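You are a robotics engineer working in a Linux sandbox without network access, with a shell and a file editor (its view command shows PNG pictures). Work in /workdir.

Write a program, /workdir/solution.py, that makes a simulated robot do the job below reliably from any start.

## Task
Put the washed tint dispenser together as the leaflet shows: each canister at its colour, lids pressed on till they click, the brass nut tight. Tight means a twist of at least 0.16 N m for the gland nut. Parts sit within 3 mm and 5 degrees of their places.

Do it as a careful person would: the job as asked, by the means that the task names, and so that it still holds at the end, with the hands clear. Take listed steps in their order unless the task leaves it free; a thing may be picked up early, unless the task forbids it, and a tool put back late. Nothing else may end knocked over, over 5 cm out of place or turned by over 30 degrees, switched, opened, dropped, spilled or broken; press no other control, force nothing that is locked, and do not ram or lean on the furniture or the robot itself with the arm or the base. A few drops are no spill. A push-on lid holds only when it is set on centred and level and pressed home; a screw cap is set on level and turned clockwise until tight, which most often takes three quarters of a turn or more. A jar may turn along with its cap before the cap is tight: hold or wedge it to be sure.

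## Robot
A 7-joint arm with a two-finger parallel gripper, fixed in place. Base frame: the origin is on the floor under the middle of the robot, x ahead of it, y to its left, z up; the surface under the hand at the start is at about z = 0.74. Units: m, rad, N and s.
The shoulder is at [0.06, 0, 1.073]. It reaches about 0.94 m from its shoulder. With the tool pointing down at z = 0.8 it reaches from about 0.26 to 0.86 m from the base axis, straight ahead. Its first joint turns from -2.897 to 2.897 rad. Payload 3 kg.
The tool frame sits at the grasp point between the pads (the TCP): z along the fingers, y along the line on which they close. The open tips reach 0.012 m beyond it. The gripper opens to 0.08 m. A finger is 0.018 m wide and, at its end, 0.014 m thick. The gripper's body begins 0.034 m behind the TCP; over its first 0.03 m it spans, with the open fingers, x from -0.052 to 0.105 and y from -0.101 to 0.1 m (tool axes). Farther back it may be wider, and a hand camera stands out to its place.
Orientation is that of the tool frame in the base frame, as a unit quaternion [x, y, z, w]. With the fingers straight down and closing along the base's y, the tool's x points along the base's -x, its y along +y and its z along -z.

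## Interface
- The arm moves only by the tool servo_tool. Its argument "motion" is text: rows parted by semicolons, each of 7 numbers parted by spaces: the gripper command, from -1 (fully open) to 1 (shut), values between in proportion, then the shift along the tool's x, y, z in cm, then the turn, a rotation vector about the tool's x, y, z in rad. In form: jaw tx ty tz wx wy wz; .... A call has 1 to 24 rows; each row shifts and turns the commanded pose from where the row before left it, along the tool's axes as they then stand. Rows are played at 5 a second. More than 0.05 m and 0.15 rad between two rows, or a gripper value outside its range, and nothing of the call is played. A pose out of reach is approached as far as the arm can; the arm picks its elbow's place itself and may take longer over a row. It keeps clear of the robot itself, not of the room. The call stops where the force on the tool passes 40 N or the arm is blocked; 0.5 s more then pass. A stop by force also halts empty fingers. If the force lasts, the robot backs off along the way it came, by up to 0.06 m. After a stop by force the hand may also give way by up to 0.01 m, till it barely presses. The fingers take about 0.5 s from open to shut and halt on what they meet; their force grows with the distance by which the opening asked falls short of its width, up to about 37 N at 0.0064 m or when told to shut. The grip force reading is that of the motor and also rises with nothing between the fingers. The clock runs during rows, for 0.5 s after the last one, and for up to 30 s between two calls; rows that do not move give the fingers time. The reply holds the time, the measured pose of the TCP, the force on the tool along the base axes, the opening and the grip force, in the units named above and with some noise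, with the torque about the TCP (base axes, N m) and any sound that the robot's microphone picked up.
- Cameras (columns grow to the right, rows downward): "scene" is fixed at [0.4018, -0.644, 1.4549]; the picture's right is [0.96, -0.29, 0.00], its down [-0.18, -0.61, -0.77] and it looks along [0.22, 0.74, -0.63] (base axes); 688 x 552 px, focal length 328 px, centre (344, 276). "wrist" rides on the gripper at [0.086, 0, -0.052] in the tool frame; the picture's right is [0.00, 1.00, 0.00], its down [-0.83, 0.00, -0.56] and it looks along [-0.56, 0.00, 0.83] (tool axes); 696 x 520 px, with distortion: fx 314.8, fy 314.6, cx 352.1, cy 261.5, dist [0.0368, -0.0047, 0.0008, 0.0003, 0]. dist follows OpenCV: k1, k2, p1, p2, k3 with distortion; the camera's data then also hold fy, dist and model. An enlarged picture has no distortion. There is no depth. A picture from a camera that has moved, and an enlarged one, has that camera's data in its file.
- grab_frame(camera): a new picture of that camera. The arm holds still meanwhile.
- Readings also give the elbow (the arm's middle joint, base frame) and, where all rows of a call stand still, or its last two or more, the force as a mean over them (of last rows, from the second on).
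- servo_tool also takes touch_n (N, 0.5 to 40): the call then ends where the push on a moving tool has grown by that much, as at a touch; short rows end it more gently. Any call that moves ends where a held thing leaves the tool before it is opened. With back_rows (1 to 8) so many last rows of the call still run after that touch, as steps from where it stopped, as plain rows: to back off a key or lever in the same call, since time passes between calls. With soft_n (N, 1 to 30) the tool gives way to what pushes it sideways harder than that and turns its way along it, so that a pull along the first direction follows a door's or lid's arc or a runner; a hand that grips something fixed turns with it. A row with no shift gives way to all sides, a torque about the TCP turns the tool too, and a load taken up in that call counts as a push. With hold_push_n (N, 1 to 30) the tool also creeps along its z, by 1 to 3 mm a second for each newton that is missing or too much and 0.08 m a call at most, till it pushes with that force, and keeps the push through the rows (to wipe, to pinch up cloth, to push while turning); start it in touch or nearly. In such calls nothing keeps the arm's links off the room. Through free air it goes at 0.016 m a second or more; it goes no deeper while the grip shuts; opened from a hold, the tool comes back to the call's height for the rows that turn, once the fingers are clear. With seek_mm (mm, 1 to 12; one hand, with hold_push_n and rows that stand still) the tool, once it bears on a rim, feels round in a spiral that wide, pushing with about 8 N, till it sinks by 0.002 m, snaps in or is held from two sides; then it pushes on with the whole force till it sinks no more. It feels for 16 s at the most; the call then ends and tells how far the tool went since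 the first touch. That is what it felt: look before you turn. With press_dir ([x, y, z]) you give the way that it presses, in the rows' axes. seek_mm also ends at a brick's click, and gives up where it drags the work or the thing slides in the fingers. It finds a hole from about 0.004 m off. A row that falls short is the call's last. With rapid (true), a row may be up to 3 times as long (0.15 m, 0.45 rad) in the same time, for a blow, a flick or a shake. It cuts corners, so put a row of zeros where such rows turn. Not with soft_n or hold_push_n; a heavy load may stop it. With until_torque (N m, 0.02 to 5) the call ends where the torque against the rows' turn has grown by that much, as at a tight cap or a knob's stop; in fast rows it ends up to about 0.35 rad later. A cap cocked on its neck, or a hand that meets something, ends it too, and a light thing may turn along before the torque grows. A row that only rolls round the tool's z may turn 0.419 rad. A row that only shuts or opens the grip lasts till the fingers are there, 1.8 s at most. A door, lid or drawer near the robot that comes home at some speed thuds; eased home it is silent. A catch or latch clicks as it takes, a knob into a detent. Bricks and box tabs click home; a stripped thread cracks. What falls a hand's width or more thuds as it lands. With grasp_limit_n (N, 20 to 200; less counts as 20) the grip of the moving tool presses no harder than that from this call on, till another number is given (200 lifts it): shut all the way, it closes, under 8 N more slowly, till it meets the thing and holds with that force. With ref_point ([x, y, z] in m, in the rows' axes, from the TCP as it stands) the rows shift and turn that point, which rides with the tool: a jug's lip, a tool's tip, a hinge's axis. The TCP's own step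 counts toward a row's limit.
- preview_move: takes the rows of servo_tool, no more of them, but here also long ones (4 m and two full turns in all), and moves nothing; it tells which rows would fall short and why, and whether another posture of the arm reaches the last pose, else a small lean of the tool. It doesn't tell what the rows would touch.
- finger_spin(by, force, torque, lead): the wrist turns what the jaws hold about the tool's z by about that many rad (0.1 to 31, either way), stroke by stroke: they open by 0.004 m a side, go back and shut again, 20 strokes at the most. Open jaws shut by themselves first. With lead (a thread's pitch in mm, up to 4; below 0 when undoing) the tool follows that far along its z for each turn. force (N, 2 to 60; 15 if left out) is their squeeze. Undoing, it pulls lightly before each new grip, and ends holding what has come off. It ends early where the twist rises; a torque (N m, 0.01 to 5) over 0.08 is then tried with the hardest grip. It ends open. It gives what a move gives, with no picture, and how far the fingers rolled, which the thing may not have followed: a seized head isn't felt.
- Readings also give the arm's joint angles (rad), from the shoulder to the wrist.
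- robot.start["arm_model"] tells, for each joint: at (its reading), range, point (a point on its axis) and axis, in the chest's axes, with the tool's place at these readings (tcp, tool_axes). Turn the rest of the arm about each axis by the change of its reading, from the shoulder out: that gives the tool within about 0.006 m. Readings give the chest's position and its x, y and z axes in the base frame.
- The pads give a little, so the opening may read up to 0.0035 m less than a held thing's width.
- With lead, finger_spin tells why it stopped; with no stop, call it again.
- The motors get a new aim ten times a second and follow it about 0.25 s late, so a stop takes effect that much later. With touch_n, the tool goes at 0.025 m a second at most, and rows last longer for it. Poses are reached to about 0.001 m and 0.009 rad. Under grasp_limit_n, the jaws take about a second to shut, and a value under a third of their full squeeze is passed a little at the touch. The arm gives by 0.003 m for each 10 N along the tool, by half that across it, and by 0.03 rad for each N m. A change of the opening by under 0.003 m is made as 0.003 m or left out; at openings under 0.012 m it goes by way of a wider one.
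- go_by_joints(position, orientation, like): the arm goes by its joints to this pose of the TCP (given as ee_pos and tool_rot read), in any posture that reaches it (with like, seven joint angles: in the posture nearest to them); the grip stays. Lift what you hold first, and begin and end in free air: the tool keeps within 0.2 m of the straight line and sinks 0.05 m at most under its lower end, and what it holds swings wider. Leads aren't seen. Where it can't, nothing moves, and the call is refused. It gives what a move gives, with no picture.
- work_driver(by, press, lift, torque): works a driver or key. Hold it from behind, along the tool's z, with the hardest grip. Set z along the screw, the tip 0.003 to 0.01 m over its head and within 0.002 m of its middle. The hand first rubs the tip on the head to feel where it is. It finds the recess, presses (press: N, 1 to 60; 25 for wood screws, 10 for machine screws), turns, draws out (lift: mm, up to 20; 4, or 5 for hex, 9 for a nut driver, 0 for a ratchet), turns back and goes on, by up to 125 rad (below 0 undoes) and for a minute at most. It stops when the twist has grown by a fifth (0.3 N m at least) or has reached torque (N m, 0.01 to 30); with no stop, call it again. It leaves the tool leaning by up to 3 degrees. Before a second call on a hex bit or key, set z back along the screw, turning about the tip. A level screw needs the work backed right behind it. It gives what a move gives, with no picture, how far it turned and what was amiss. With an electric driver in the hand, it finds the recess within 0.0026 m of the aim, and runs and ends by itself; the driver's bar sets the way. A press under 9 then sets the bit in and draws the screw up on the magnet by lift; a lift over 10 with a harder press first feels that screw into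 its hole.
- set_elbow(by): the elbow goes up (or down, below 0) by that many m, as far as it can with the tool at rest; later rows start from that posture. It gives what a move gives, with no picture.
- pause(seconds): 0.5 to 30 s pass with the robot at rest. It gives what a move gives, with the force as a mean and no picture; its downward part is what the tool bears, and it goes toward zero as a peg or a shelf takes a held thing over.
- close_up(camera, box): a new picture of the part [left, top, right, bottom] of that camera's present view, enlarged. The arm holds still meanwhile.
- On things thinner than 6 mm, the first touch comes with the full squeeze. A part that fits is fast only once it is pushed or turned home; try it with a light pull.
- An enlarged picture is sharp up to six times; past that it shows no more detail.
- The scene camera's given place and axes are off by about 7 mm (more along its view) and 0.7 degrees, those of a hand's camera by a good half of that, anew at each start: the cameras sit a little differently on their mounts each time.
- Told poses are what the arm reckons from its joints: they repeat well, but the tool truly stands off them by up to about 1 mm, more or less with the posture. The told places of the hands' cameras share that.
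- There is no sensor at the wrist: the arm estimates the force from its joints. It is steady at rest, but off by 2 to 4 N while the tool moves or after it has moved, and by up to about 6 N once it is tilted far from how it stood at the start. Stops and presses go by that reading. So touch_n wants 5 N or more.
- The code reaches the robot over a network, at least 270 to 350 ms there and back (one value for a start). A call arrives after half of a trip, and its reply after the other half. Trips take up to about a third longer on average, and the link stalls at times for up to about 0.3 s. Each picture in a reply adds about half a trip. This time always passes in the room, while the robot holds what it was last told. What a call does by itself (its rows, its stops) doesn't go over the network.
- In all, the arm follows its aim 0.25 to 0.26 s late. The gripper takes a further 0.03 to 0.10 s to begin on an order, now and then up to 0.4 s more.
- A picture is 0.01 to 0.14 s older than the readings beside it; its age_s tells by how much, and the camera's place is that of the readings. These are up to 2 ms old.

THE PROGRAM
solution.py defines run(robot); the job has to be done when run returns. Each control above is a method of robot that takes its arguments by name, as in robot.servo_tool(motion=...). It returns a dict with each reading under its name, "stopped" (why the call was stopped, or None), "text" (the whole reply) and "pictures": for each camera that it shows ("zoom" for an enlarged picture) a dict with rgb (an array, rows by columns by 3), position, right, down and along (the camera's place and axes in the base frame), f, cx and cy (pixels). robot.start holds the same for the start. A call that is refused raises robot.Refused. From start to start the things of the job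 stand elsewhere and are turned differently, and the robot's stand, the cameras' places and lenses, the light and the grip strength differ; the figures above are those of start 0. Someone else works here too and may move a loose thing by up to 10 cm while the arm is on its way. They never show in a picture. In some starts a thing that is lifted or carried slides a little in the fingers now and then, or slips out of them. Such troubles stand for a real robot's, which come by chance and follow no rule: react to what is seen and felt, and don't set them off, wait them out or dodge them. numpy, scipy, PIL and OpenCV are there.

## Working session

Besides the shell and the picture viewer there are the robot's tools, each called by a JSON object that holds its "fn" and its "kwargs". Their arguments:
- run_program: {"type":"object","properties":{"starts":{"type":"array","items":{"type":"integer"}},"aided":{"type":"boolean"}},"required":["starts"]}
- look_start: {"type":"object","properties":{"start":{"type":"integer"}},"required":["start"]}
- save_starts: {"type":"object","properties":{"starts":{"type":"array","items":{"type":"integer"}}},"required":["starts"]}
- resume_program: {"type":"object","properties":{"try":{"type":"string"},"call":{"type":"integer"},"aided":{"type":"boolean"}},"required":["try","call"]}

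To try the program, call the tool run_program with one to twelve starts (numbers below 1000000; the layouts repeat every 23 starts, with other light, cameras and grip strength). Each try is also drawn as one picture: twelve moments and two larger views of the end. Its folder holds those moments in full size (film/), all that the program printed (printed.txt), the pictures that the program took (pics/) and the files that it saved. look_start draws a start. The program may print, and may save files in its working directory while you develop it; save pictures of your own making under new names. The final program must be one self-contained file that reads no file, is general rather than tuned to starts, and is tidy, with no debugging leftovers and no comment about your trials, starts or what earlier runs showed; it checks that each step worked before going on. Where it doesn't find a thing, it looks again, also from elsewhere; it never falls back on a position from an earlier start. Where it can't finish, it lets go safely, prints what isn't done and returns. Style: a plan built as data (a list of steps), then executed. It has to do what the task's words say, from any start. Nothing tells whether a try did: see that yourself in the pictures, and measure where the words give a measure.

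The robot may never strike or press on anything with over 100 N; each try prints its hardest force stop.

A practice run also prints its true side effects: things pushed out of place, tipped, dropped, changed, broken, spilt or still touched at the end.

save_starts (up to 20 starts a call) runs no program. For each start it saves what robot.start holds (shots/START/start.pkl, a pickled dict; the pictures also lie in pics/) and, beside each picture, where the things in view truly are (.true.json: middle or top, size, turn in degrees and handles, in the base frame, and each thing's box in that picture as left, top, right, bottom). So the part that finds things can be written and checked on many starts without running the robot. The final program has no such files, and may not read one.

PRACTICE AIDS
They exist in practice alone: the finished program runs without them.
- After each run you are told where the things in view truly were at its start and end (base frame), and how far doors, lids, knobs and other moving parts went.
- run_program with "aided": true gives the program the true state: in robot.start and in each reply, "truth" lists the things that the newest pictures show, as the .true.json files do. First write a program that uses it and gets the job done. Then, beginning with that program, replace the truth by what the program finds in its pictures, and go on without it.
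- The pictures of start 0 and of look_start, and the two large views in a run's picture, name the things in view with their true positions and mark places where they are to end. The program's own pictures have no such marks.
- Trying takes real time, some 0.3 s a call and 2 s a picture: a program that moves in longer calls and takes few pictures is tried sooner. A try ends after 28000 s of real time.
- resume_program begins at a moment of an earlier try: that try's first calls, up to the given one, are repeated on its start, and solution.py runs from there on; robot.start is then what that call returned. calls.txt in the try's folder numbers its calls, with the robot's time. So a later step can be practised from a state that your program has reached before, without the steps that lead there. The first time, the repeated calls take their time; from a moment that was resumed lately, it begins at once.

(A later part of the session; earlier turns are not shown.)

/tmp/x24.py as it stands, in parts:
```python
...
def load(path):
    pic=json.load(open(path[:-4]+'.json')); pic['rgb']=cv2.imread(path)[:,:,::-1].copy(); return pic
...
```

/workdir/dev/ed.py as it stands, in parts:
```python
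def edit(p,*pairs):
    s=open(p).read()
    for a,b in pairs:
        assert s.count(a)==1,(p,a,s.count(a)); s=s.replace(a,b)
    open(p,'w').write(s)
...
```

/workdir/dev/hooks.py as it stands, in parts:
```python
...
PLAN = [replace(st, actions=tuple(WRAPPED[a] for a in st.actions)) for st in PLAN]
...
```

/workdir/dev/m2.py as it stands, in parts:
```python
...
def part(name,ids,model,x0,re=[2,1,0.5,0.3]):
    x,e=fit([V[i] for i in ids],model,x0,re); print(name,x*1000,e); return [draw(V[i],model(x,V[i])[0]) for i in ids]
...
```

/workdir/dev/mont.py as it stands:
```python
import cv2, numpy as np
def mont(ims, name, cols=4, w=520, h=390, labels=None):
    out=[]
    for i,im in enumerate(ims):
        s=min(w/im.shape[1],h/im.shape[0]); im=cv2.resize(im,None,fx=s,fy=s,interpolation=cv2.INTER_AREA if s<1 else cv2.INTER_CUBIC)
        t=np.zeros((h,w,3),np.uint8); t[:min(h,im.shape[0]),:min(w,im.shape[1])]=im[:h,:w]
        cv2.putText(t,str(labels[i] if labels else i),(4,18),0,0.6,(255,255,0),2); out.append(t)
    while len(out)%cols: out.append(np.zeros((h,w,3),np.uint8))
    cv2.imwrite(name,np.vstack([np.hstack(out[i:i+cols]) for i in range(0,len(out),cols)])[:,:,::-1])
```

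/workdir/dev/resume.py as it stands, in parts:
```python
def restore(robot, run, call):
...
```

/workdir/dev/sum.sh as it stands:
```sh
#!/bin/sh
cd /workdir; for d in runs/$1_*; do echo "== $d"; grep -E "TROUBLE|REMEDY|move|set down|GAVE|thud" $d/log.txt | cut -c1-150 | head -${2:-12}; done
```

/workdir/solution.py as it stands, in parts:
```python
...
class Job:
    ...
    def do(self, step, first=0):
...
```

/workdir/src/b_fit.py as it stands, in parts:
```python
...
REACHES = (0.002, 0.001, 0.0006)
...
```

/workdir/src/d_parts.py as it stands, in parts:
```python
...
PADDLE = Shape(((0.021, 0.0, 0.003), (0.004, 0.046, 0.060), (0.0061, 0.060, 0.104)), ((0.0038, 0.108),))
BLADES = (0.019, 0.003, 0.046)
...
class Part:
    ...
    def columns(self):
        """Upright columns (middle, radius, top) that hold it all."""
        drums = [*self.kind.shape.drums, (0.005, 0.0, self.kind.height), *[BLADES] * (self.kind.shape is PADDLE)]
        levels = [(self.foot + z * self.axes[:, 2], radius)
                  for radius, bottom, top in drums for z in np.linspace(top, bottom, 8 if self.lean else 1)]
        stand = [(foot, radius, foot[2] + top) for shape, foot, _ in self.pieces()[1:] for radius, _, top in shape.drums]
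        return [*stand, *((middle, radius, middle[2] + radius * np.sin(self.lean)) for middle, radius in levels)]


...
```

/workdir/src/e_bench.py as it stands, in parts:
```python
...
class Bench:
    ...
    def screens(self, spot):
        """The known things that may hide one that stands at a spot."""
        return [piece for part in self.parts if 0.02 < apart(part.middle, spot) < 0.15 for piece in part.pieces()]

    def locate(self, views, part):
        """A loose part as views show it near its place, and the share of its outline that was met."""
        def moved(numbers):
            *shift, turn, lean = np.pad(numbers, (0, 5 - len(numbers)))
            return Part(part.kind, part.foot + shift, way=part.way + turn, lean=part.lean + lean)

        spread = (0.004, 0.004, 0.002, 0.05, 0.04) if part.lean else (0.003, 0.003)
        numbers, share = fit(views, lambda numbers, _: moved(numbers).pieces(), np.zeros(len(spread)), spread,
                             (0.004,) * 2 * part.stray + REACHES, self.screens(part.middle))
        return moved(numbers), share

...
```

```bash
cd /workdir && python - <<'E'
import sys; sys.path.insert(0,'dev')
from ed import *
edit('src/e_bench.py',("(0.004,) * 2 * part.stray + REACHES, self.screens(part.middle))","(0.004, 0.004, *REACHES) if part.stray else REACHES, self.screens(part.middle))"))
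edit('src/d_parts.py',("        drums = [*self.kind.shape.drums, (0.005, 0.0, self.kind.height), *[BLADES] * (self.kind.shape is PADDLE)]",
"        drums = [*self.kind.shape.drums, (0.005, 0.0, self.kind.height), *([BLADES] if self.kind.shape is PADDLE else [])]"))
E
./build.sh; cat runs/035_start27/log.txt | sed -n '/===== nut/,$p' | head -30
```

```text
1416 solution.py
516 ===== nut barrel
519 grip [510.8 469.8 740.5] cost 0.10 h0.017 o0.049 t0.4 turn 0.1 1.0
523 locate 0.922 [-0.5 -0.3 0.0] 0.0000 0.0000
528 locate 0.884 [0.8 1.0 0.0] 0.0000 0.0000
531 gripped 0.0354 <-0.3 -0.3 -17.0 t0.397>
534 watch 0.0354 <-1.1 -0.3 -16.4 t0.393> 0.990 <0.7 -0.3 -17.0 t0.393>
538 watch 0.0354 <-1.8 -0.5 -16.3 t0.393> 0.998 <0.5 -0.5 -17.0 t0.393>
538 target 0.584 [-0.6 0.6 0.0]
541 watch 0.0354 <-1.7 -0.4 -16.1 t0.393> 1.000 <1.1 -0.4 -17.0 t0.393>
541 target 0.596 [0.0 0.0 -0.0]
545 miss 4 [0.0 -0.2 -114.2]
549 miss 3 [0.1 -0.1 -72.1]
550 lower True 0.0029 [-0.8 0.1 -68.9] [-1.6, 0.0, 6.6]
552 REMEDY {'force': 10} -0.0009 [-0.2 -0.4 -65.1] None
553 swing 0.0000 2.717 0.817
563 stroke 1.900 0 0.0350 29.900 [-0.1 -0.3 -0.5] [-1.6, -2.4, 1.3] [-0.17, 0.03, 0.18]
568 stroke 3.800 0 0.0346 29.600 [-0.1 -0.0 -0.1] [0.3, -0.5, 1.8] [-0.12, 0.03, 0.08]
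573 stroke 5.700 0 0.0354 30.600 [-0.1 -0.1 -1.4] [3.7, -1.2, 0.1] [-0.46, 0.16, 0.07]
578 stroke 6.108 1 0.0349 29.800 [0.2 0.3 -0.3] [-1.1, 1.3, 0.1] [-0.02, -0.18, 0.21]
583 stroke 8.008 0 0.0345 30.300 [-0.1 0.4 -1.1] [2.1, 2.1, -0.8] [-0.31, 0.03, 0.17]
588 stroke 9.908 0 0.0353 30.400 [-0.3 -0.3 -0.8] [0.9, 2.5, -1.0] [-0.19, 0.01, 0.17]
593 stroke 11.808 0 0.0349 30.200 [-0.1 0.1 -1.4] [1.2, 2.0, -1.3] [-0.23, 0.28, 0.11]
598 stroke 13.708 0 0.0348 29.900 [0.1 -0.2 -0.9] [-2.0, -2.7, 1.0] [0.08, -0.18, 0.17]
603 stroke 15.608 0 0.0353 30.000 [-0.0 -0.4 -0.4] [-2.6, -0.4, 1.4] [-0.3, -0.01, 0.12]
608 stroke 17.508 0 0.0344 30.000 [-0.1 -0.1 -0.6] [0.6, 2.5, -1.8] [-0.27, 0.17, 0.16]
613 stroke 19.237 1 0.0344 29.900 [0.2 -0.0 0.4] [-0.1, 2.2, 0.6] [-0.23, 0.03, 0.0]
618 stroke 19.390 2 0.0344 28.200 [-0.5 -0.1 0.2] [2.1, 0.5, -0.6] [-0.17, 0.3, 0.19]
623 stroke 19.548 3 0.0344 28.300 [-0.0 0.2 0.2] [-0.6, 0.1, -1.0] [-0.18, -0.08, -0.03]
628 stroke 19.648 4 0.0344 28.000 [-0.0 0.3 0.3] [0.2, 0.0, 0.2] [-0.05, 0.1, -0.18]
633 sits 0.852 [0.2 -0.2 0.7]
```

{"fn": "run_program", "kwargs": {"starts": [17,23]}}

```text
start 17: the program ran to its end; ended at 1152 s after 647 calls; force stops 0; side effects: none; picture: runs/036_start17/film.png
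truly, at the start (base frame, m): red tint canister middle [0.766, -0.05, 0.777], turned -171.0 degrees; stirring paddle middle [0.498, 0.229, 0.794], turned -145.0 degrees; yellow tint canister middle [0.828, -0.154, 0.777], turned 166.0 degrees; stirring paddle middle [0.428, 0.082, 0.794], turned 42.0 degrees; blue tint canister middle [0.629, 0.089, 0.777], turned -163.0 degrees; stirring paddle middle [0.529, 0.069, 0.794], turned -116.0 degrees; pump plunger middle [0.326, 0.042, 0.801], turned 173.0 degrees; canister lid middle [0.837, 0.061, 0.746], turned -50.0 degrees; canister lid middle [0.783, 0.286, 0.746], turned -60.0 degrees; canister lid middle [0.699, 0.171, 0.746], turned -99.0 degrees; gland nut middle [0.495, 0.14, 0.747], turned 168.0 degrees; light switch rocker middle [0.15, -0.334, 1.193], turned to 7.0 degrees (shut -7.0, open 7.0); leaflet middle [0.453, -0.19, 0.873], turned -179.0 degrees; plunger holder middle [0.326, 0.042, 0.755], turned 173.0 degrees
truly, at the end (base frame, m): red tint canister middle [0.662, -0.015, 0.822], turned -168.0 degrees; stirring paddle middle [0.511, -0.016, 0.844], turned -174.0 degrees; yellow tint canister middle [0.588, -0.015, 0.822], turned 174.0 degrees; stirring paddle middle [0.587, -0.015, 0.844], turned -7.0 degrees; blue tint canister middle [0.512, -0.015, 0.822], turned -83.0 degrees; stirring paddle middle [0.661, -0.016, 0.844], turned -163.0 degrees; pump plunger middle [0.438, -0.015, 0.841], turned 178.0 degrees; canister lid middle [0.588, -0.015, 0.858], turned -56.0 degrees; canister lid middle [0.512, -0.015, 0.858], turned -83.0 degrees; canister lid middle [0.662, -0.015, 0.858], turned -116.0 degrees; gland nut middle [0.438, -0.015, 0.852], turned 166.0 degrees; leaflet middle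 [0.453, -0.19, 0.873], turned -179.0 degrees; plunger holder middle [0.326, 0.042, 0.755], turned 173.0 degrees
truly, parts that move: light switch rocker turns from -7 (shut) to 7 (open) degrees: 7 at the start, 7 to 7 on the way, 7 at the end

start 23: the program ran to its end; ended at 1175 s after 652 calls; force stops 0; side effects: none; picture: runs/036_start23/film.png
truly, at the start (base frame, m): red tint canister middle [0.372, 0.68, 0.777], turned -136.0 degrees; stirring paddle middle [0.534, 0.246, 0.794], turned -114.0 degrees; yellow tint canister middle [0.526, 0.726, 0.777], turned -59.0 degrees; stirring paddle middle [0.607, 0.174, 0.794], turned 129.0 degrees; blue tint canister middle [0.459, 0.591, 0.777], turned -51.0 degrees; stirring paddle middle [0.624, 0.392, 0.794], turned 119.0 degrees; pump plunger middle [0.797, 0.285, 0.801], turned -48.0 degrees; canister lid middle [0.324, 0.446, 0.746], turned -103.0 degrees; canister lid middle [0.469, 0.309, 0.746], turned 113.0 degrees; canister lid middle [0.506, 0.423, 0.746], turned 40.0 degrees; gland nut middle [0.466, 0.48, 0.747], turned -33.0 degrees; short post middle [0.237, 0.668, 0.783], turned -45.0 degrees
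truly, at the end (base frame, m): red tint canister middle [0.569, 0.585, 0.822], turned -153.0 degrees; stirring paddle middle [0.622, 0.532, 0.844], turned -95.0 degrees; yellow tint canister middle [0.622, 0.532, 0.822], turned 25.0 degrees; stirring paddle middle [0.674, 0.478, 0.844], turned 146.0 degrees; blue tint canister middle [0.674, 0.479, 0.822], turned -10.0 degrees; stirring paddle middle [0.569, 0.585, 0.844], turned 135.0 degrees; pump plunger middle [0.726, 0.427, 0.841], turned -39.0 degrees; canister lid middle [0.622, 0.532, 0.858], turned -96.0 degrees; canister lid middle [0.674, 0.479, 0.858], turned 136.0 degrees; canister lid middle [0.569, 0.585, 0.858], turned 53.0 degrees; gland nut middle [0.726, 0.426, 0.852], turned -9.0 degrees; leaflet middle [0.86, 0.586, 0.873], turned -52.0 degrees; plunger holder middle [0.797, 0.285, 0.755], turned -48.0 degrees
plunger (barrel seat): it slipped out of the fingers
```

```bash
cd /workdir; sed -n 1,60p runs/035_start17/log.txt | cut -c1-160 | tail -32; echo; grep -n "" runs/035_start17/calls.txt | sed -n '128,140p;192,200p' | cut -c1-140; echo; grep -vn stray runs/035_start23/log.txt | tail -8 | cut -c1-160; grep -c stray runs/035_start23/log.txt; cat dev/r2.py | head -30
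```

```text
192 stray [257.5 -104.0 765.5] 1.559 1.615 0.320 0.422 [50.0 -55.6]
192 stray [282.4 48.5 765.5] 2.970 1.545 0.150 0.0182 [134.0 -191.4]
192 stray [285.7 39.7 765.6] 0.0910 1.570 0.154 0.410 [141.5 -195.3]
192 stray [371.7 16.3 759.7] 4.619 1.613 0.197 0.358 [133.4 -179.4]
192 stray [707.4 -136.4 764.4] 3.050 1.578 0.170 0.291 [142.4 -201.2]
192 stray [768.4 -59.3 762.6] 5.265 1.594 0.670 0.649 [109.9 -1092.5]
192 stray [768.9 -60.1 763.2] 2.121 1.577 0.674 0.810 [106.1 -1066.3]
192 stray [733.4 -2.5 761.3] 3.124 1.679 0.265 0.565 [129.2 -174.2]
192 stray [735.6 3.0 766.4] 0.167 1.531 0.161 0.0000 [134.5 -181.6]
192 stray [818.8 -21.0 760.8] 3.693 1.632 0.359 0.993 [143.2 -195.9]
192 stray [245.3 -169.2 773.3] 2.063 1.307 0.297 0.322 [21.8 -16.7]
192 stray [286.3 -54.3 773.2] 4.684 1.372 0.186 0.367 [145.2 -201.3]
192 stray [264.1 17.2 774.2] 1.444 1.335 0.174 0.221 [141.0 -195.1]
192 stray [253.4 201.0 770.4] 3.144 1.386 0.312 0.500 [133.9 -167.4]
192 stray [254.3 345.7 774.0] 3.305 1.319 0.182 0.166 [115.3 -144.2]
192 stray [358.8 -5.5 771.5] -0.0044 1.351 0.286 0.451 [131.8 -179.7]
192 stray [685.6 154.6 772.9] 1.185 1.264 0.113 0.0986 [-6.1 11.9]
192 stray [688.0 182.9 771.4] 5.155 1.303 0.146 0.176 [-7.5 29.0]
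192 stray [768.2 -58.9 763.2] 2.120 1.508 0.595 0.553 [110.2 -1062.8]
192 stray [768.5 -58.6 768.9] 5.279 1.318 0.346 0.271 [108.7 -1125.5]
192 stray [724.0 7.2 771.8] 3.370 1.326 0.207 0.333 [128.1 -173.9]
192 stray [790.0 -60.3 776.6] 3.691 1.241 0.305 0.402 [118.8 -779.4]
192 stray [203.0 -91.3 772.0] 5.470 1.967 0.503 0.954 [-27.4 27.7]
192 stray [286.3 49.4 774.7] 2.984 1.830 0.167 0.0000 [128.2 -191.1]
192 stray [255.0 197.9 779.0] 0.0035 1.756 0.262 0.0000 [134.9 -167.3]
192 stray [254.7 343.6 776.9] 0.163 1.813 0.220 0.0000 [114.7 -144.0]
192 stray [362.5 4.1 772.4] 6.264 1.846 0.363 0.870 [131.3 -184.7]
192 stray [358.6 -5.4 772.7] 3.136 1.795 0.219 0.142 [131.9 -176.2]
192 stray [472.2 -133.9 776.5] 1.327 1.843 0.258 0.360 [20.2 -16.5]
192 stray [767.1 -56.8 768.8] 5.256 1.806 0.415 0.0000 [113.2 -998.1]
192 stray [768.2 -57.8 770.8] 2.149 1.870 0.324 0.0000 [110.1 -1082.1]
192 stray [784.7 -57.5 773.9] 1.970 1.857 0.131 0.149 [109.3 -845.4]

128:128 224.4 s servo_tool
129:129 228.0 s servo_tool
130:130 230.0 s servo_tool
131:131 232.2 s servo_tool
132:132 233.5 s servo_tool
133:133 234.6 s servo_tool
134:134 235.9 s servo_tool
135:135 237.6 s servo_tool
136:136 239.9 s servo_tool
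137:137 241.4 s pause
138:138 241.7 s grab_frame
139:139 244.6 s servo_tool
140:140 246.9 s servo_tool
192:192 320.0 s grab_frame
193:193 353.2 s servo_tool
194:194 354.9 s go_by_joints
195:195 357.6 s servo_tool
196:196 360.3 s servo_tool
197:197 361.7 s pause
198:198 362.1 s grab_frame

13:123 sits 0.937 [0.3 -0.3 -1.8]
14:125 ===== yellow canister yellow
15:128 grip [525.6 724.5 740.5] cost 0.10 h0.062 o0.064 t-0.4 turn 3.1 -1.4
16:135 locate 0.908 [0.7 0.9 0.0] 0.0000 0.0000
17:139 locate 0.669 [0.0 0.2 0.0] 0.0000 0.0000
18:142 gripped 0.0498 <0.0 0.5 -62.2 t-0.400>
19:143 TROUBLE it slipped out of the fingers [525.1 725.7 909.2]
20:153 ===== yellow canister yellow
19
def _run(robot):
    job, index, first = restore(robot, '030_start3', 534)
    arm = job.arm; step = PLAN[index]; kind = job.hold.kind
    T = job.target.copy()
    arm.sink(job.height_over(0.078), 0.002)
    for dx, dy in [(0,2),(0,1.3),(0,0.7),(0,-2),(0,-1.3),(0,-0.7),(2,0),(1.3,0),(0.7,0),(-2,0),(-1.3,0),(-0.7,0),(0,0)]:
        job.target = T + [dx/1000, dy/1000, 0]
        job.home_in(0.0705)
        ok = arm.sink(0.008, 0.001)
        a = job.held_foot() - T; f = arm.reply['force']
        arm.push(12)
        b = job.held_foot() - T
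        up = arm.shift(0.082 * UP + at_height(0*UP, 0) - (job.held_foot() - T)[2] * UP, 0.002, touch_n=10)
        note('TRIAL', dx, dy, ok, a, f, b, 'up', up, job.held_foot() - T, arm.width, arm.heard)
        if not up: break
```

```bash
cd /workdir && dev/sum.sh 036; python - <<'E'
import pickle
for r in ('035_start17','035_start23'):
    d=pickle.load(open(f'runs/{r}/log.pkl','rb'))
    print([(e[0],e[1],e[2]) for e in d['state']][-6:], len(d['replies']))
E
```

```text
== runs/036_start17
== runs/036_start23
408 REMEDY {'force': 10} 0.0005 [-0.4 -0.7 -67.5] None
488 TROUBLE it slipped out of the fingers [796.0 283.9 928.1]
[(109, 'release', 'red canister'), (110, 'check', 'red canister'), (116, 'find', 'yellow canister'), (119, 'take', 'yellow canister'), (130, 'lift', 'yellow canister'), (138, 'find', 'yellow canister')] 198
[(118, 'release', 'red canister'), (119, 'check', 'red canister'), (125, 'find', 'yellow canister'), (128, 'take', 'yellow canister'), (142, 'lift', 'yellow canister'), (153, 'find', 'yellow canister')] 212
```

```bash
cd /workdir && cat > dev/r3.py <<'E'
def _run(robot):
    here = np.array(robot.start['ee_pos'])
    run, call = ('035_start17', 138) if here[1] < 0.2 else ('035_start23', 153)
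    job, index, first = restore(robot, run, call)
    job.target = None
    for step in PLAN[index:index + 2]: job.do(step)
E
cat src/*.py dev/hooks.py dev/resume.py dev/r3.py > solution.py; python -m py_compile solution.py
```

```text
(no output)
```

{"fn": "resume_program", "kwargs": {"try": "035_start17", "call": 138}}

```text
start 17: the program ran to its end; ended at 804 s after 295 calls; force stops 0; side effects: none; picture: runs/037_start17/film.png
truly, at the start (base frame, m): red tint canister middle [0.766, -0.05, 0.777], turned -171.0 degrees; stirring paddle middle [0.498, 0.229, 0.794], turned -145.0 degrees; yellow tint canister middle [0.828, -0.154, 0.777], turned 166.0 degrees; stirring paddle middle [0.428, 0.082, 0.794], turned 42.0 degrees; blue tint canister middle [0.629, 0.089, 0.777], turned -163.0 degrees; stirring paddle middle [0.529, 0.069, 0.794], turned -116.0 degrees; pump plunger middle [0.326, 0.042, 0.801], turned 173.0 degrees; canister lid middle [0.837, 0.061, 0.746], turned -50.0 degrees; canister lid middle [0.783, 0.286, 0.746], turned -60.0 degrees; canister lid middle [0.699, 0.171, 0.746], turned -99.0 degrees; gland nut middle [0.495, 0.14, 0.747], turned 168.0 degrees; light switch rocker middle [0.15, -0.334, 1.193], turned to 7.0 degrees (shut -7.0, open 7.0); leaflet middle [0.453, -0.19, 0.873], turned -179.0 degrees; plunger holder middle [0.326, 0.042, 0.755], turned 173.0 degrees
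truly, at the end (base frame, m): red tint canister middle [0.661, -0.015, 0.822], turned -169.0 degrees; stirring paddle middle [0.498, 0.229, 0.794], turned -145.0 degrees; yellow tint canister middle [0.587, -0.015, 0.822], turned -120.0 degrees; stirring paddle middle [0.428, 0.082, 0.794], turned 42.0 degrees; blue tint canister middle [0.511, -0.015, 0.822], turned -84.0 degrees; stirring paddle middle [0.529, 0.069, 0.794], turned -116.0 degrees; pump plunger middle [0.326, 0.042, 0.801], turned 173.0 degrees; canister lid middle [0.837, 0.061, 0.746], turned -50.0 degrees; canister lid middle [0.784, 0.287, 0.746], turned -60.0 degrees; canister lid middle [0.699, 0.17, 0.746], turned -99.0 degrees; gland nut middle [0.495, 0.14, 0.747], turned 168.0 degrees; leaflet middle [0.453, -0.19, 0.873], turned -179.0 degrees; plunger holder middle [0.326, 0.042, 0.755], turned 173.0 degrees
truly, parts that move: light switch rocker turns from -7 (shut) to 7 (open) degrees: 7 at the start, 7 to 7 on the way, 7 at the end
yellow canister (yellow seat): it slipped out of the fingers
yellow canister (yellow seat): it slipped out of the fingers
yellow canister (yellow seat): it slipped out of the fingers
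```

{"fn": "resume_program", "kwargs": {"try": "035_start23", "call": 153}}

```text
start 23: the program ran to its end; ended at 461 s after 105 calls; force stops 0; side effects: none; picture: runs/038_start23/film.png
truly, at the start (base frame, m): red tint canister middle [0.372, 0.68, 0.777], turned -136.0 degrees; stirring paddle middle [0.534, 0.246, 0.794], turned -114.0 degrees; yellow tint canister middle [0.526, 0.726, 0.777], turned -59.0 degrees; stirring paddle middle [0.607, 0.174, 0.794], turned 129.0 degrees; blue tint canister middle [0.459, 0.591, 0.777], turned -51.0 degrees; stirring paddle middle [0.624, 0.392, 0.794], turned 119.0 degrees; pump plunger middle [0.797, 0.285, 0.801], turned -48.0 degrees; canister lid middle [0.324, 0.446, 0.746], turned -103.0 degrees; canister lid middle [0.469, 0.309, 0.746], turned 113.0 degrees; canister lid middle [0.506, 0.423, 0.746], turned 40.0 degrees; gland nut middle [0.466, 0.48, 0.747], turned -33.0 degrees; short post middle [0.237, 0.668, 0.783], turned -45.0 degrees
truly, at the end (base frame, m): red tint canister middle [0.568, 0.584, 0.822], turned -153.0 degrees; stirring paddle middle [0.534, 0.246, 0.794], turned -114.0 degrees; yellow tint canister middle [0.477, 0.765, 0.765], turned -129.0 degrees; stirring paddle middle [0.607, 0.174, 0.794], turned 129.0 degrees; blue tint canister middle [0.459, 0.591, 0.777], turned -51.0 degrees; stirring paddle middle [0.624, 0.392, 0.794], turned 119.0 degrees; pump plunger middle [0.797, 0.285, 0.801], turned -48.0 degrees; canister lid middle [0.324, 0.446, 0.746], turned -103.0 degrees; canister lid middle [0.469, 0.309, 0.746], turned 113.0 degrees; canister lid middle [0.506, 0.423, 0.746], turned 40.0 degrees; gland nut middle [0.466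, 0.48, 0.747], turned -33.0 degrees; long post middle [0.322, 0.753, 0.811], turned -45.0 degrees; long post middle [0.364, 0.795, 0.811], turned -45.0 degrees; short post middle [0.279, 0.711, 0.783], turned -45.0 degrees; short post middle [0.237, 0.668, 0.783], turned -45.0 degrees; post holder middle [0.301, 0.732, 0.75], turned -45.0 degrees
yellow canister (yellow seat): there is no room to take it
yellow canister (yellow seat): there is no room to take it
yellow canister (yellow seat): there is no room to take it
yellow canister (yellow seat): there is no room to take it
yellow canister (yellow seat): there is no room to take it
yellow canister (yellow seat): there is no room to take it
Traceback (most recent call last):
  File "solution.py", line 1412, in run
    try: _run(Spy(robot))
         ~~~~^^^^^^^^^^^^
  File "solution.py", line 1445, in _run
    for step in PLAN[index:index + 2]: job.do(step)
                                       ~~~~~~^^^^^^
  File "solution.py", line 1328, in do
    raise Trouble('it failed again and again')
<run_path>.Trouble: it failed again and again
```

```bash
cd /workdir; grep -v stray runs/037_start17/log.txt | cut -c1-170; echo; grep -v stray runs/038_start23/log.txt | cut -c1-170 | head -20; ls runs/038_start23/pics | tail -5
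```

```text
0 ===== yellow canister yellow
60 move yellow canister [769.7 -59.9 761.4] 2.122 1.573 0.0451
65 locate 0.797 [-1.5 1.3 0.6] -0.0021 1.606
70 locate 0.884 [0.8 -0.0 2.1] -0.0006 1.594
73 gripped 0.0489 <-0.2 -0.1 -61.8 t1.696>
76 watch 0.0489 <-0.8 -0.0 -61.9 t1.675> 0.861 <-0.8 -0.0 -61.9 t1.675>
78 HEARD thud
78 TROUBLE it slipped out of the fingers [699.4 139.1 977.0]
86 ===== yellow canister yellow
144 move yellow canister [700.1 256.8 761.0] 2.084 1.529 0.163
149 locate 0.855 [-0.5 -1.4 1.1] -0.0197 1.537
154 locate 0.905 [0.8 0.0 2.3] 0.0038 1.562
157 gripped 0.0500 <0.0 1.6 -61.5 t0.860>
160 watch 0.0500 <-0.5 0.6 -61.4 t0.845> 0.574 <-0.5 0.6 -61.4 t0.845>
167 set down [586.0 384.1 778.0] 0.0000 0.0000 [-0.5 1.0 0.3] [-0.3, 4.5, 1.6] [0.463, 0.679, 0.082, 1.904, 1.506, 0.649, -2.349]
174 grip [583.3 382.0 740.5] cost 0.01 h0.062 o0.064 t0.0 turn 0.5 0.5
178 locate 0.576 [0.4 -0.1 0.0] 0.0000 0.0000
182 locate 0.412 [0.3 -1.2 0.0] 0.0000 0.0000
185 gripped 0.0500 <-0.1 -0.3 -62.7 t0.002>
186 TROUBLE it slipped out of the fingers [583.8 380.5 887.9]
193 ===== yellow canister yellow
196 grip [583.8 380.7 740.5] cost 0.01 h0.062 o0.064 t0.0 turn 0.5 0.5
200 locate 0.553 [0.1 -0.1 0.0] 0.0000 0.0000
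204 locate 0.446 [0.6 -1.2 0.0] 0.0000 0.0000
207 gripped 0.0497 <-0.0 0.5 -62.1 t-0.001>
208 TROUBLE it slipped out of the fingers [584.8 379.4 918.7]
215 ===== yellow canister yellow
218 grip [587.8 381.3 740.5] cost 0.01 h0.062 o0.064 t0.0 turn 0.5 0.5
222 locate 0.610 [0.7 -0.1 0.0] 0.0000 0.0000
226 locate 0.424 [0.3 -1.2 0.0] 0.0000 0.0000
229 gripped 0.0494 <0.1 -1.0 -62.3 t0.000>
232 watch 0.0494 <0.9 -0.6 -63.5 t-0.019> 0.821 <0.0 -0.5 -62.3 t-0.019>
237 watch 0.0494 <0.9 -0.7 -63.3 t-0.017> 0.817 <0.1 -0.7 -62.3 t-0.017>
237 target 0.849 [-0.2 -0.4 -0.1]
240 watch 0.0494 <1.1 -0.7 -63.2 t-0.015> 0.817 <0.4 -0.7 -62.3 t-0.015>
240 target 0.840 [0.1 0.0 -0.0]
244 miss 4 [0.0 -0.2 -16.1]
246 lower True 0.0006 [-0.7 -0.2 -0.6] [-1.0, 3.3, 6.1]
251 sits 0.934 [0.6 -0.1 -1.6]
253 ===== blue canister blue
256 grip [627.5 88.1 740.5] cost 0.03 h0.062 o0.064 t0.1 turn -1.0 0.5
260 locate 0.604 [0.1 0.8 0.0] 0.0000 0.0000
264 locate 0.574 [0.5 -0.9 0.0] 0.0000 0.0000
267 gripped 0.0500 <0.4 -0.9 -61.7 t0.097>
270 watch 0.0500 <1.1 -0.9 -62.6 t0.101> 0.599 <0.3 -0.9 -61.7 t0.101>
274 watch 0.0500 <0.2 -0.6 -62.4 t0.100> 0.699 <-0.4 -0.6 -61.7 t0.100>
274 target 0.851 [-0.1 -0.0 -0.1]
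277 watch 0.0500 <1.2 -0.6 -63.3 t0.115> 0.656 <1.2 -0.6 -63.3 t0.115>
277 target 0.891 [0.0 -0.1 -0.1]
287 miss 9 [-0.4 0.1 -15.6]
288 lower True -0.0013 [-0.2 -0.2 1.3] [1.4, -0.3, 0.5]
293 sits 0.916 [-0.0 -0.2 -1.6]

0 ===== yellow canister yellow
60 move yellow canister [477.4 765.1 762.3] 5.612 1.578 inf
60 TROUBLE there is no room to take it [394.3 612.4 1029.2]
66 ===== yellow canister yellow
69 move yellow canister [477.4 765.2 761.8] 5.612 1.578 inf
69 TROUBLE there is no room to take it [392.9 610.8 1030.1]
75 ===== yellow canister yellow
78 move yellow canister [477.3 765.7 761.6] 5.617 1.594 inf
78 TROUBLE there is no room to take it [393.1 611.0 1030.2]
84 ===== yellow canister yellow
87 move yellow canister [477.6 765.2 761.8] 5.616 1.588 inf
87 TROUBLE there is no room to take it [393.0 610.7 1030.0]
93 ===== yellow canister yellow
96 move yellow canister [477.6 765.4 762.0] 5.611 1.579 inf
96 TROUBLE there is no room to take it [394.4 613.7 1030.0]
102 ===== yellow canister yellow
105 move yellow canister [477.6 765.3 762.1] 5.611 1.579 inf
105 TROUBLE there is no room to take it [394.3 613.4 1030.4]
290_wrist.png
297_wrist.json
297_wrist.png
300_wrist.json
300_wrist.png
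```

View /workdir/runs/038_start23/film.png

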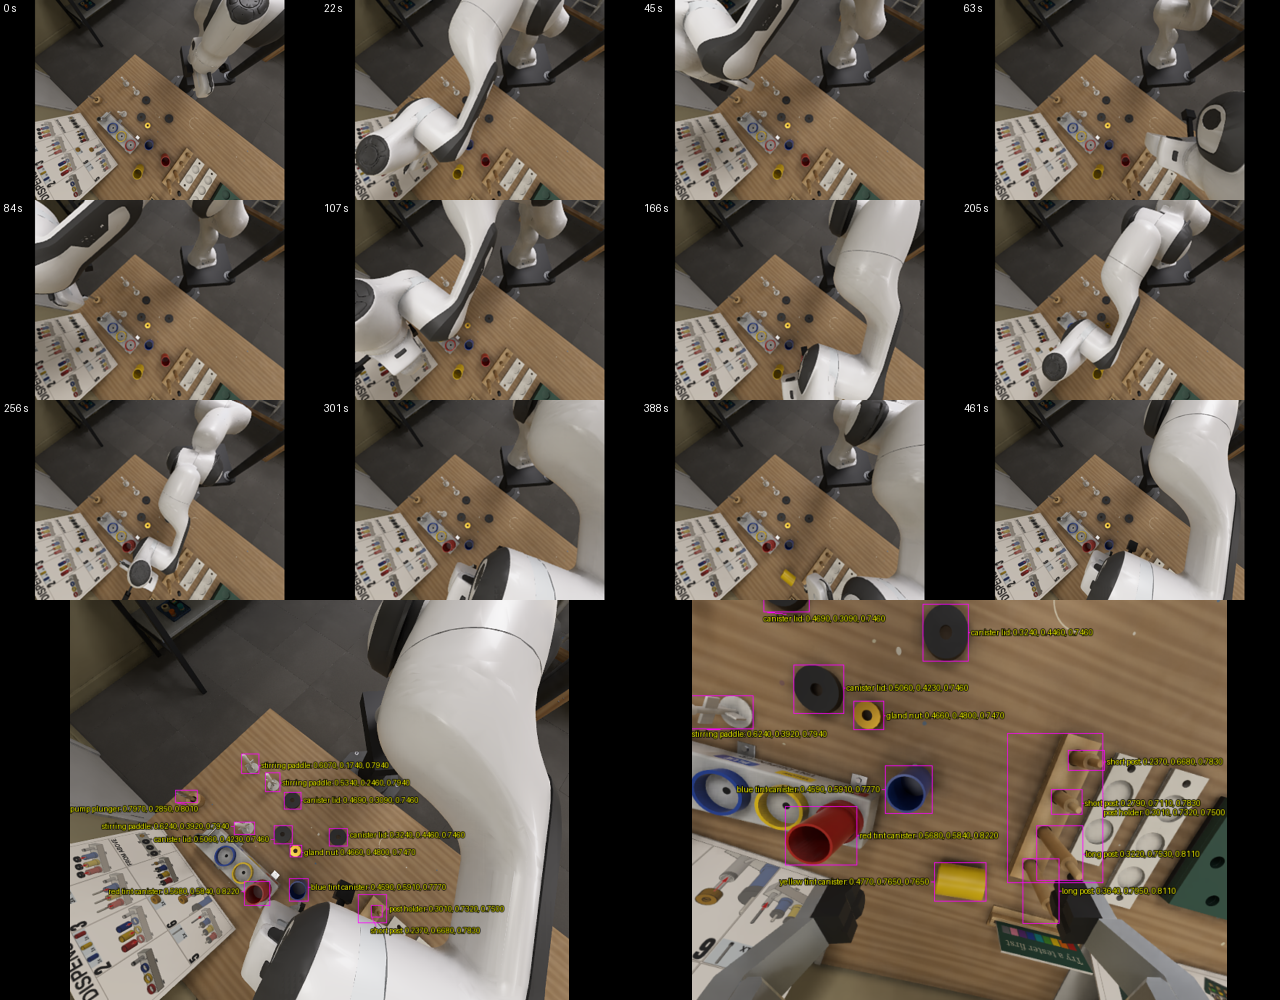

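```bash
cd /workdir && for d in runs/0*; do if [ -f $d/log.txt ] && grep -q "slipped" $d/log.txt; then echo "$d: $(awk '/=====/{p=$3" "$4} /TROUBLE it slipped/{printf "%s %s %s %s; ", p, $(NF-2), $(NF-1), $NF}' $d/log.txt)"; fi; done; ls -d runs/0* | wc -l; for d in runs/0*; do [ -f $d/calls.txt ] && echo -n "$(basename $d):$(wc -l < $d/calls.txt) "; done; echo; python - <<'E'
import json,glob,numpy as np,collections
R=collections.defaultdict(list)
for s in range(23):
    seen={}
    for f in glob.glob(f'shots/{s}/pics/*.true.json'):
        d=json.load(open(f)); d=d if isinstance(d,list) else d.get('things',d)
        for t in d:
            if 'middle' in t: seen[(t['name'],tuple(np.round(t['middle'],2)))]=t
    for (n,m) in seen:
        for k in ('canister lid','tint canister','paddle','pump plunger','gland'):
            if k in n: R[k].append(np.hypot(m[0]-.06,m[1]))
for k,v in R.items(): print(k,len(v),np.percentile(v,[0,25,50,75,90,100]).round(2))
E
```

```text
runs/030_start9: yellow canister [476.4 653.7 904.8]; paddle red [604.8 432.3 910.5]; 
runs/032_start12: red canister [334.0 517.7 904.4]; lid blue [474.3 377.6 949.5]; 
runs/032_start14: paddle yellow [576.0 -50.2 1006.7]; 
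runs/032_start17: lid red [697.8 170.0 917.1]; 
runs/035_start17: yellow canister [825.7 -155.9 953.6]; 
runs/035_start22: red canister [844.4 64.2 899.6]; 
runs/035_start23: yellow canister [525.1 725.7 909.2]; 
runs/036_start23: plunger barrel [796.0 283.9 928.1]; 
runs/037_start17: yellow canister [699.4 139.1 977.0]; yellow canister [583.8 380.5 887.9]; yellow canister [584.8 379.4 918.7]; 
76
004_start1:8 005_start1:112 006_start1:50 007_start1:99 008_start1:132 009_start1:156 010_start1:25 011_start1:102 012_start1:136 013_start1:198 014_start1:217 015_start13:34 015_start8:34 016_start5:18 017_start5:9 018_start8:16 019_start8:26 020_start13:36 020_start8:35 021_start10:38 021_start15:37 021_start16:34 021_start17:36 021_start2:36 021_start3:35 021_start5:34 021_start6:36 022_start20:94 023_start1:3 024_start1:334 025_start1:35 026_start0:103 026_start13:348 026_start16:310 026_start2:204 026_start4:546 026_start6:150 027_start6:266 028_start16:574 028_start2:586 028_start8:8506 029_start8:763 030_start13:622 030_start15:620 030_start3:1048 030_start5:687 030_start7:660 030_start9:708 031_start3:630 032_start11:653 032_start12:729 032_start14:866 032_start17:402 032_start18:630 032_start19:637 032_start21:642 032_start7:690 033_start1:363 033_start10:360 033_start14:820 033_start3:354 034_start1:918 034_start10:2438 035_start14:624 035_start17:198 035_start22:695 035_start23:212 035_start25:628 035_start27:635 035_start29:649 035_start31:736 036_start17:647 036_start23:652 037_start17:433 038_start23:258 
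```

```bash
cd /workdir && ls shots | head -30 | tr '\n' ' '; ls shots/1 shots/1/* | head; sed -n 1,60p dev/t5.py; sed -n 1,80p dev/off.py
```

```text
0 1 10 11 12 13 14 15 16 17 18 19 2 20 21 22 3 4 5 6 7 8 9 shots/1/start.pkl

shots/1:
pics
start.pkl

shots/1/pics:
000_scene.json
000_scene.png
000_scene.true.json
NAMES={'red tint canister':'red canister','yellow tint canister':'yellow canister','blue tint canister':'blue canister','stirring paddle':'paddle','canister lid':'lid','pump plunger':'plunger','gland nut':'nut'}
def disp(s):
    st=pickle.load(open(f'shots/{s}/start.pkl','rb')); v=View(st,np.zeros(6))
    sc,o,a=spot_dispenser(v,(0.6,0.15),0.55); a=np.round(a/(np.pi/4))*np.pi/4
    if abs(a-np.pi/2)<0.1: o=np.array([0.7147+np.round((o[0]-0.71)/0.1)*0.1,-0.1635+np.round((o[1]+0.1635)/0.05)*0.05,0])
    elif abs(a)<0.1: o=np.array([0.5865,-0.0155,0])
    else:
        u,w=heading(a),heading(a+np.pi/2); r=np.array([0.656,0.4956,0]); d=at_height(o,0)-r; o=r+u*np.round(d@u/0.05)*0.05+w*np.round((d@w-0.004)/0.05)*0.05
    return at_height(o,DECK),a,st
def ideal(s):
    o,a,st=disp(s)
    class R: start=st
    J=Job(R); B=J.bench; B.origin,B.angle=o,a; B.corner=o[:2]-MAP_CELL*MAP_CELLS/2
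    B.fixed=[(B.spot(x),0.030,DECK+RING_HEIGHT) for x in RING_ALONG.values()]+[(B.spot(BARREL_ALONG,out),0.0045,DECK+0.035) for out in np.linspace(0.015,SPOUT_END,17)]+[(B.spot(BARREL_ALONG),0.0135,DECK+0.07)]
    B.clutter=B.height_map([(B.spot(0.3685,0.06*k-0.005),0.012,0.877 if k<2 else 0.822) for k in range(4)]+[(B.spot(x,-0.12-d),0.006,TABLE+d*2.2) for x in np.arange(-0.2,0.13,0.008) for d in np.arange(0,0.12,0.008)])
    B.clutter[B.clutter==np.float32(DECK)]=0
    B.parts=[Part.standing(KINDS[NAMES[t['name']]],t['centre']) for t in truth_of(s) if t['name'] in NAMES]
    return J,B
if __name__=='__main__':
  for s in map(int,sys.argv[1:]) if sys.argv[1:] else range(23):
    J,B=ideal(s); out=[]; t=time.time()
    for step in PLAN:
        if not J.loose(KINDS[step.part]): continue
        p=J.loose(KINDS[step.part])[0]; seat=B.spot(SEATS[step.seat]); g=J.choose_grip(p,Part(p.kind,seat+p.kind.rest*UP,'x'),B.room(p),B.room(p,seat))
        if g.cost>0.15 or B.way_out(p).any(): out.append('%s %.2f t%.1f out%.0f'%(step.part.split()[-1],g.cost,g.tilt,1000*np.linalg.norm(B.way_out(p))))
        p.foot=seat+p.kind.rest*UP; p.seat='x'; J.part=p
    pt=seat+NUT_GRASP*UP
    if not in_reach(at_height(pt,0.93),azimuth(pt),0): tl,a,b=J.choose_swing(pt); out.append('SWING t%.1f %.1f..%.1f'%(tl,a-azimuth(pt),b-azimuth(pt)))
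    print(s,len(B.parts),'%.0fs'%(time.time()-t),'; '.join(out),flush=True)
import glob, json, sys, time, os
sys.path.insert(0,'/workdir/dev')
from mont import mont
np.set_printoptions(precision=4, suppress=True, linewidth=170)
def load(path):
    pic=json.load(open(path[:-4]+'.json')); pic['rgb']=cv2.imread(path)[:,:,::-1].copy(); return pic
CAMERA_AXES = np.array([[0.0, -0.827, -0.5622], [1.0, 0.0, 0.0], [0.0, -0.5622, 0.827]])
def fake(pic,width):
    A=Rotation.from_matrix(np.c_[pic['right'],pic['down'],pic['along']]@CAMERA_AXES.T)
    return {'pictures':{'wrist':pic},'ee_pos':pic['position']-A.apply(CAMERA_PLACE),'tool_rot':A.as_quat(),'gripper_width':width}
def views_of(run,mount=np.zeros(6),width=0.08):
    out=[]
    for f in sorted(glob.glob(run+'/pics/*_wrist.png')):
        pic=load(f); v=View(fake(pic,width),mount); v.rgb=pic['rgb']; v.name=os.path.basename(f); out.append(v)
    return out
def truth_of(s):
    out={}
    for c in ('scene','wrist'):
        for t in json.load(open(f'/workdir/shots/{s%23}/pics/000_{c}.true.json'))['things']: out[(t['name'],tuple(t['centre']))]=t
    return list(out.values())
def draw(v,pieces,im=None,others=(),k=1):
    im=cv2.resize(v.rgb,None,fx=k,fy=k,interpolation=cv2.INTER_CUBIC) if im is None else im
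    for shape,foot,axes in pieces:
        P,T=outline(v,shape,foot,axes,others)
        for u in v.project(foot+P@axes.T): cv2.circle(im,tuple(np.int32(np.round(((u+0.5)*k-0.5)*16))),14,(0,255,0),-1,cv2.LINE_AA,4)
    return im
RUNS={int(r.split('start')[1]):r for r in sorted(glob.glob('/workdir/runs/02[01]_*'))}
import pickle
class Try:
    def __init__(s,run):
        s.dir=glob.glob(f'/workdir/runs/{run}')[0]; d=pickle.load(open(s.dir+'/log.pkl','rb')); s.R=d['replies']; s.S=[(*e[:4],pickle.loads(e[4])) for e in d['state']]; s.b=d['bench']
        s.frames=[i for i,r in enumerate(s.R) if r[0]=='grab_frame']; s.files=dict(zip(s.frames,sorted((f for f in glob.glob(s.dir+'/pics/*_wrist.png') if '/000_' not in f),key=lambda f:int(os.path.basename(f).split('_')[0]))))
    def reading(s,i):
        while 'ee_pos' not in s.R[i][2]: i-=1
        return s.R[i][2]
    def view(s,i):
        pic=load(s.files[i]); v=View({**s.reading(i),'pictures':{'wrist':pic}},s.b['mount']); v.rgb=pic['rgb']; return v
    def bench(s,call):
        B=Bench(None); B.__dict__.update(s.b); B.clutter=B.clutter.astype(np.float32)
        st=[e for e in s.S if e[0]<=call][-1][4]; B.parts=[Part(KINDS[n],f,seat) for n,f,seat in st['parts']]; return B,st
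def note(*a): pass
```

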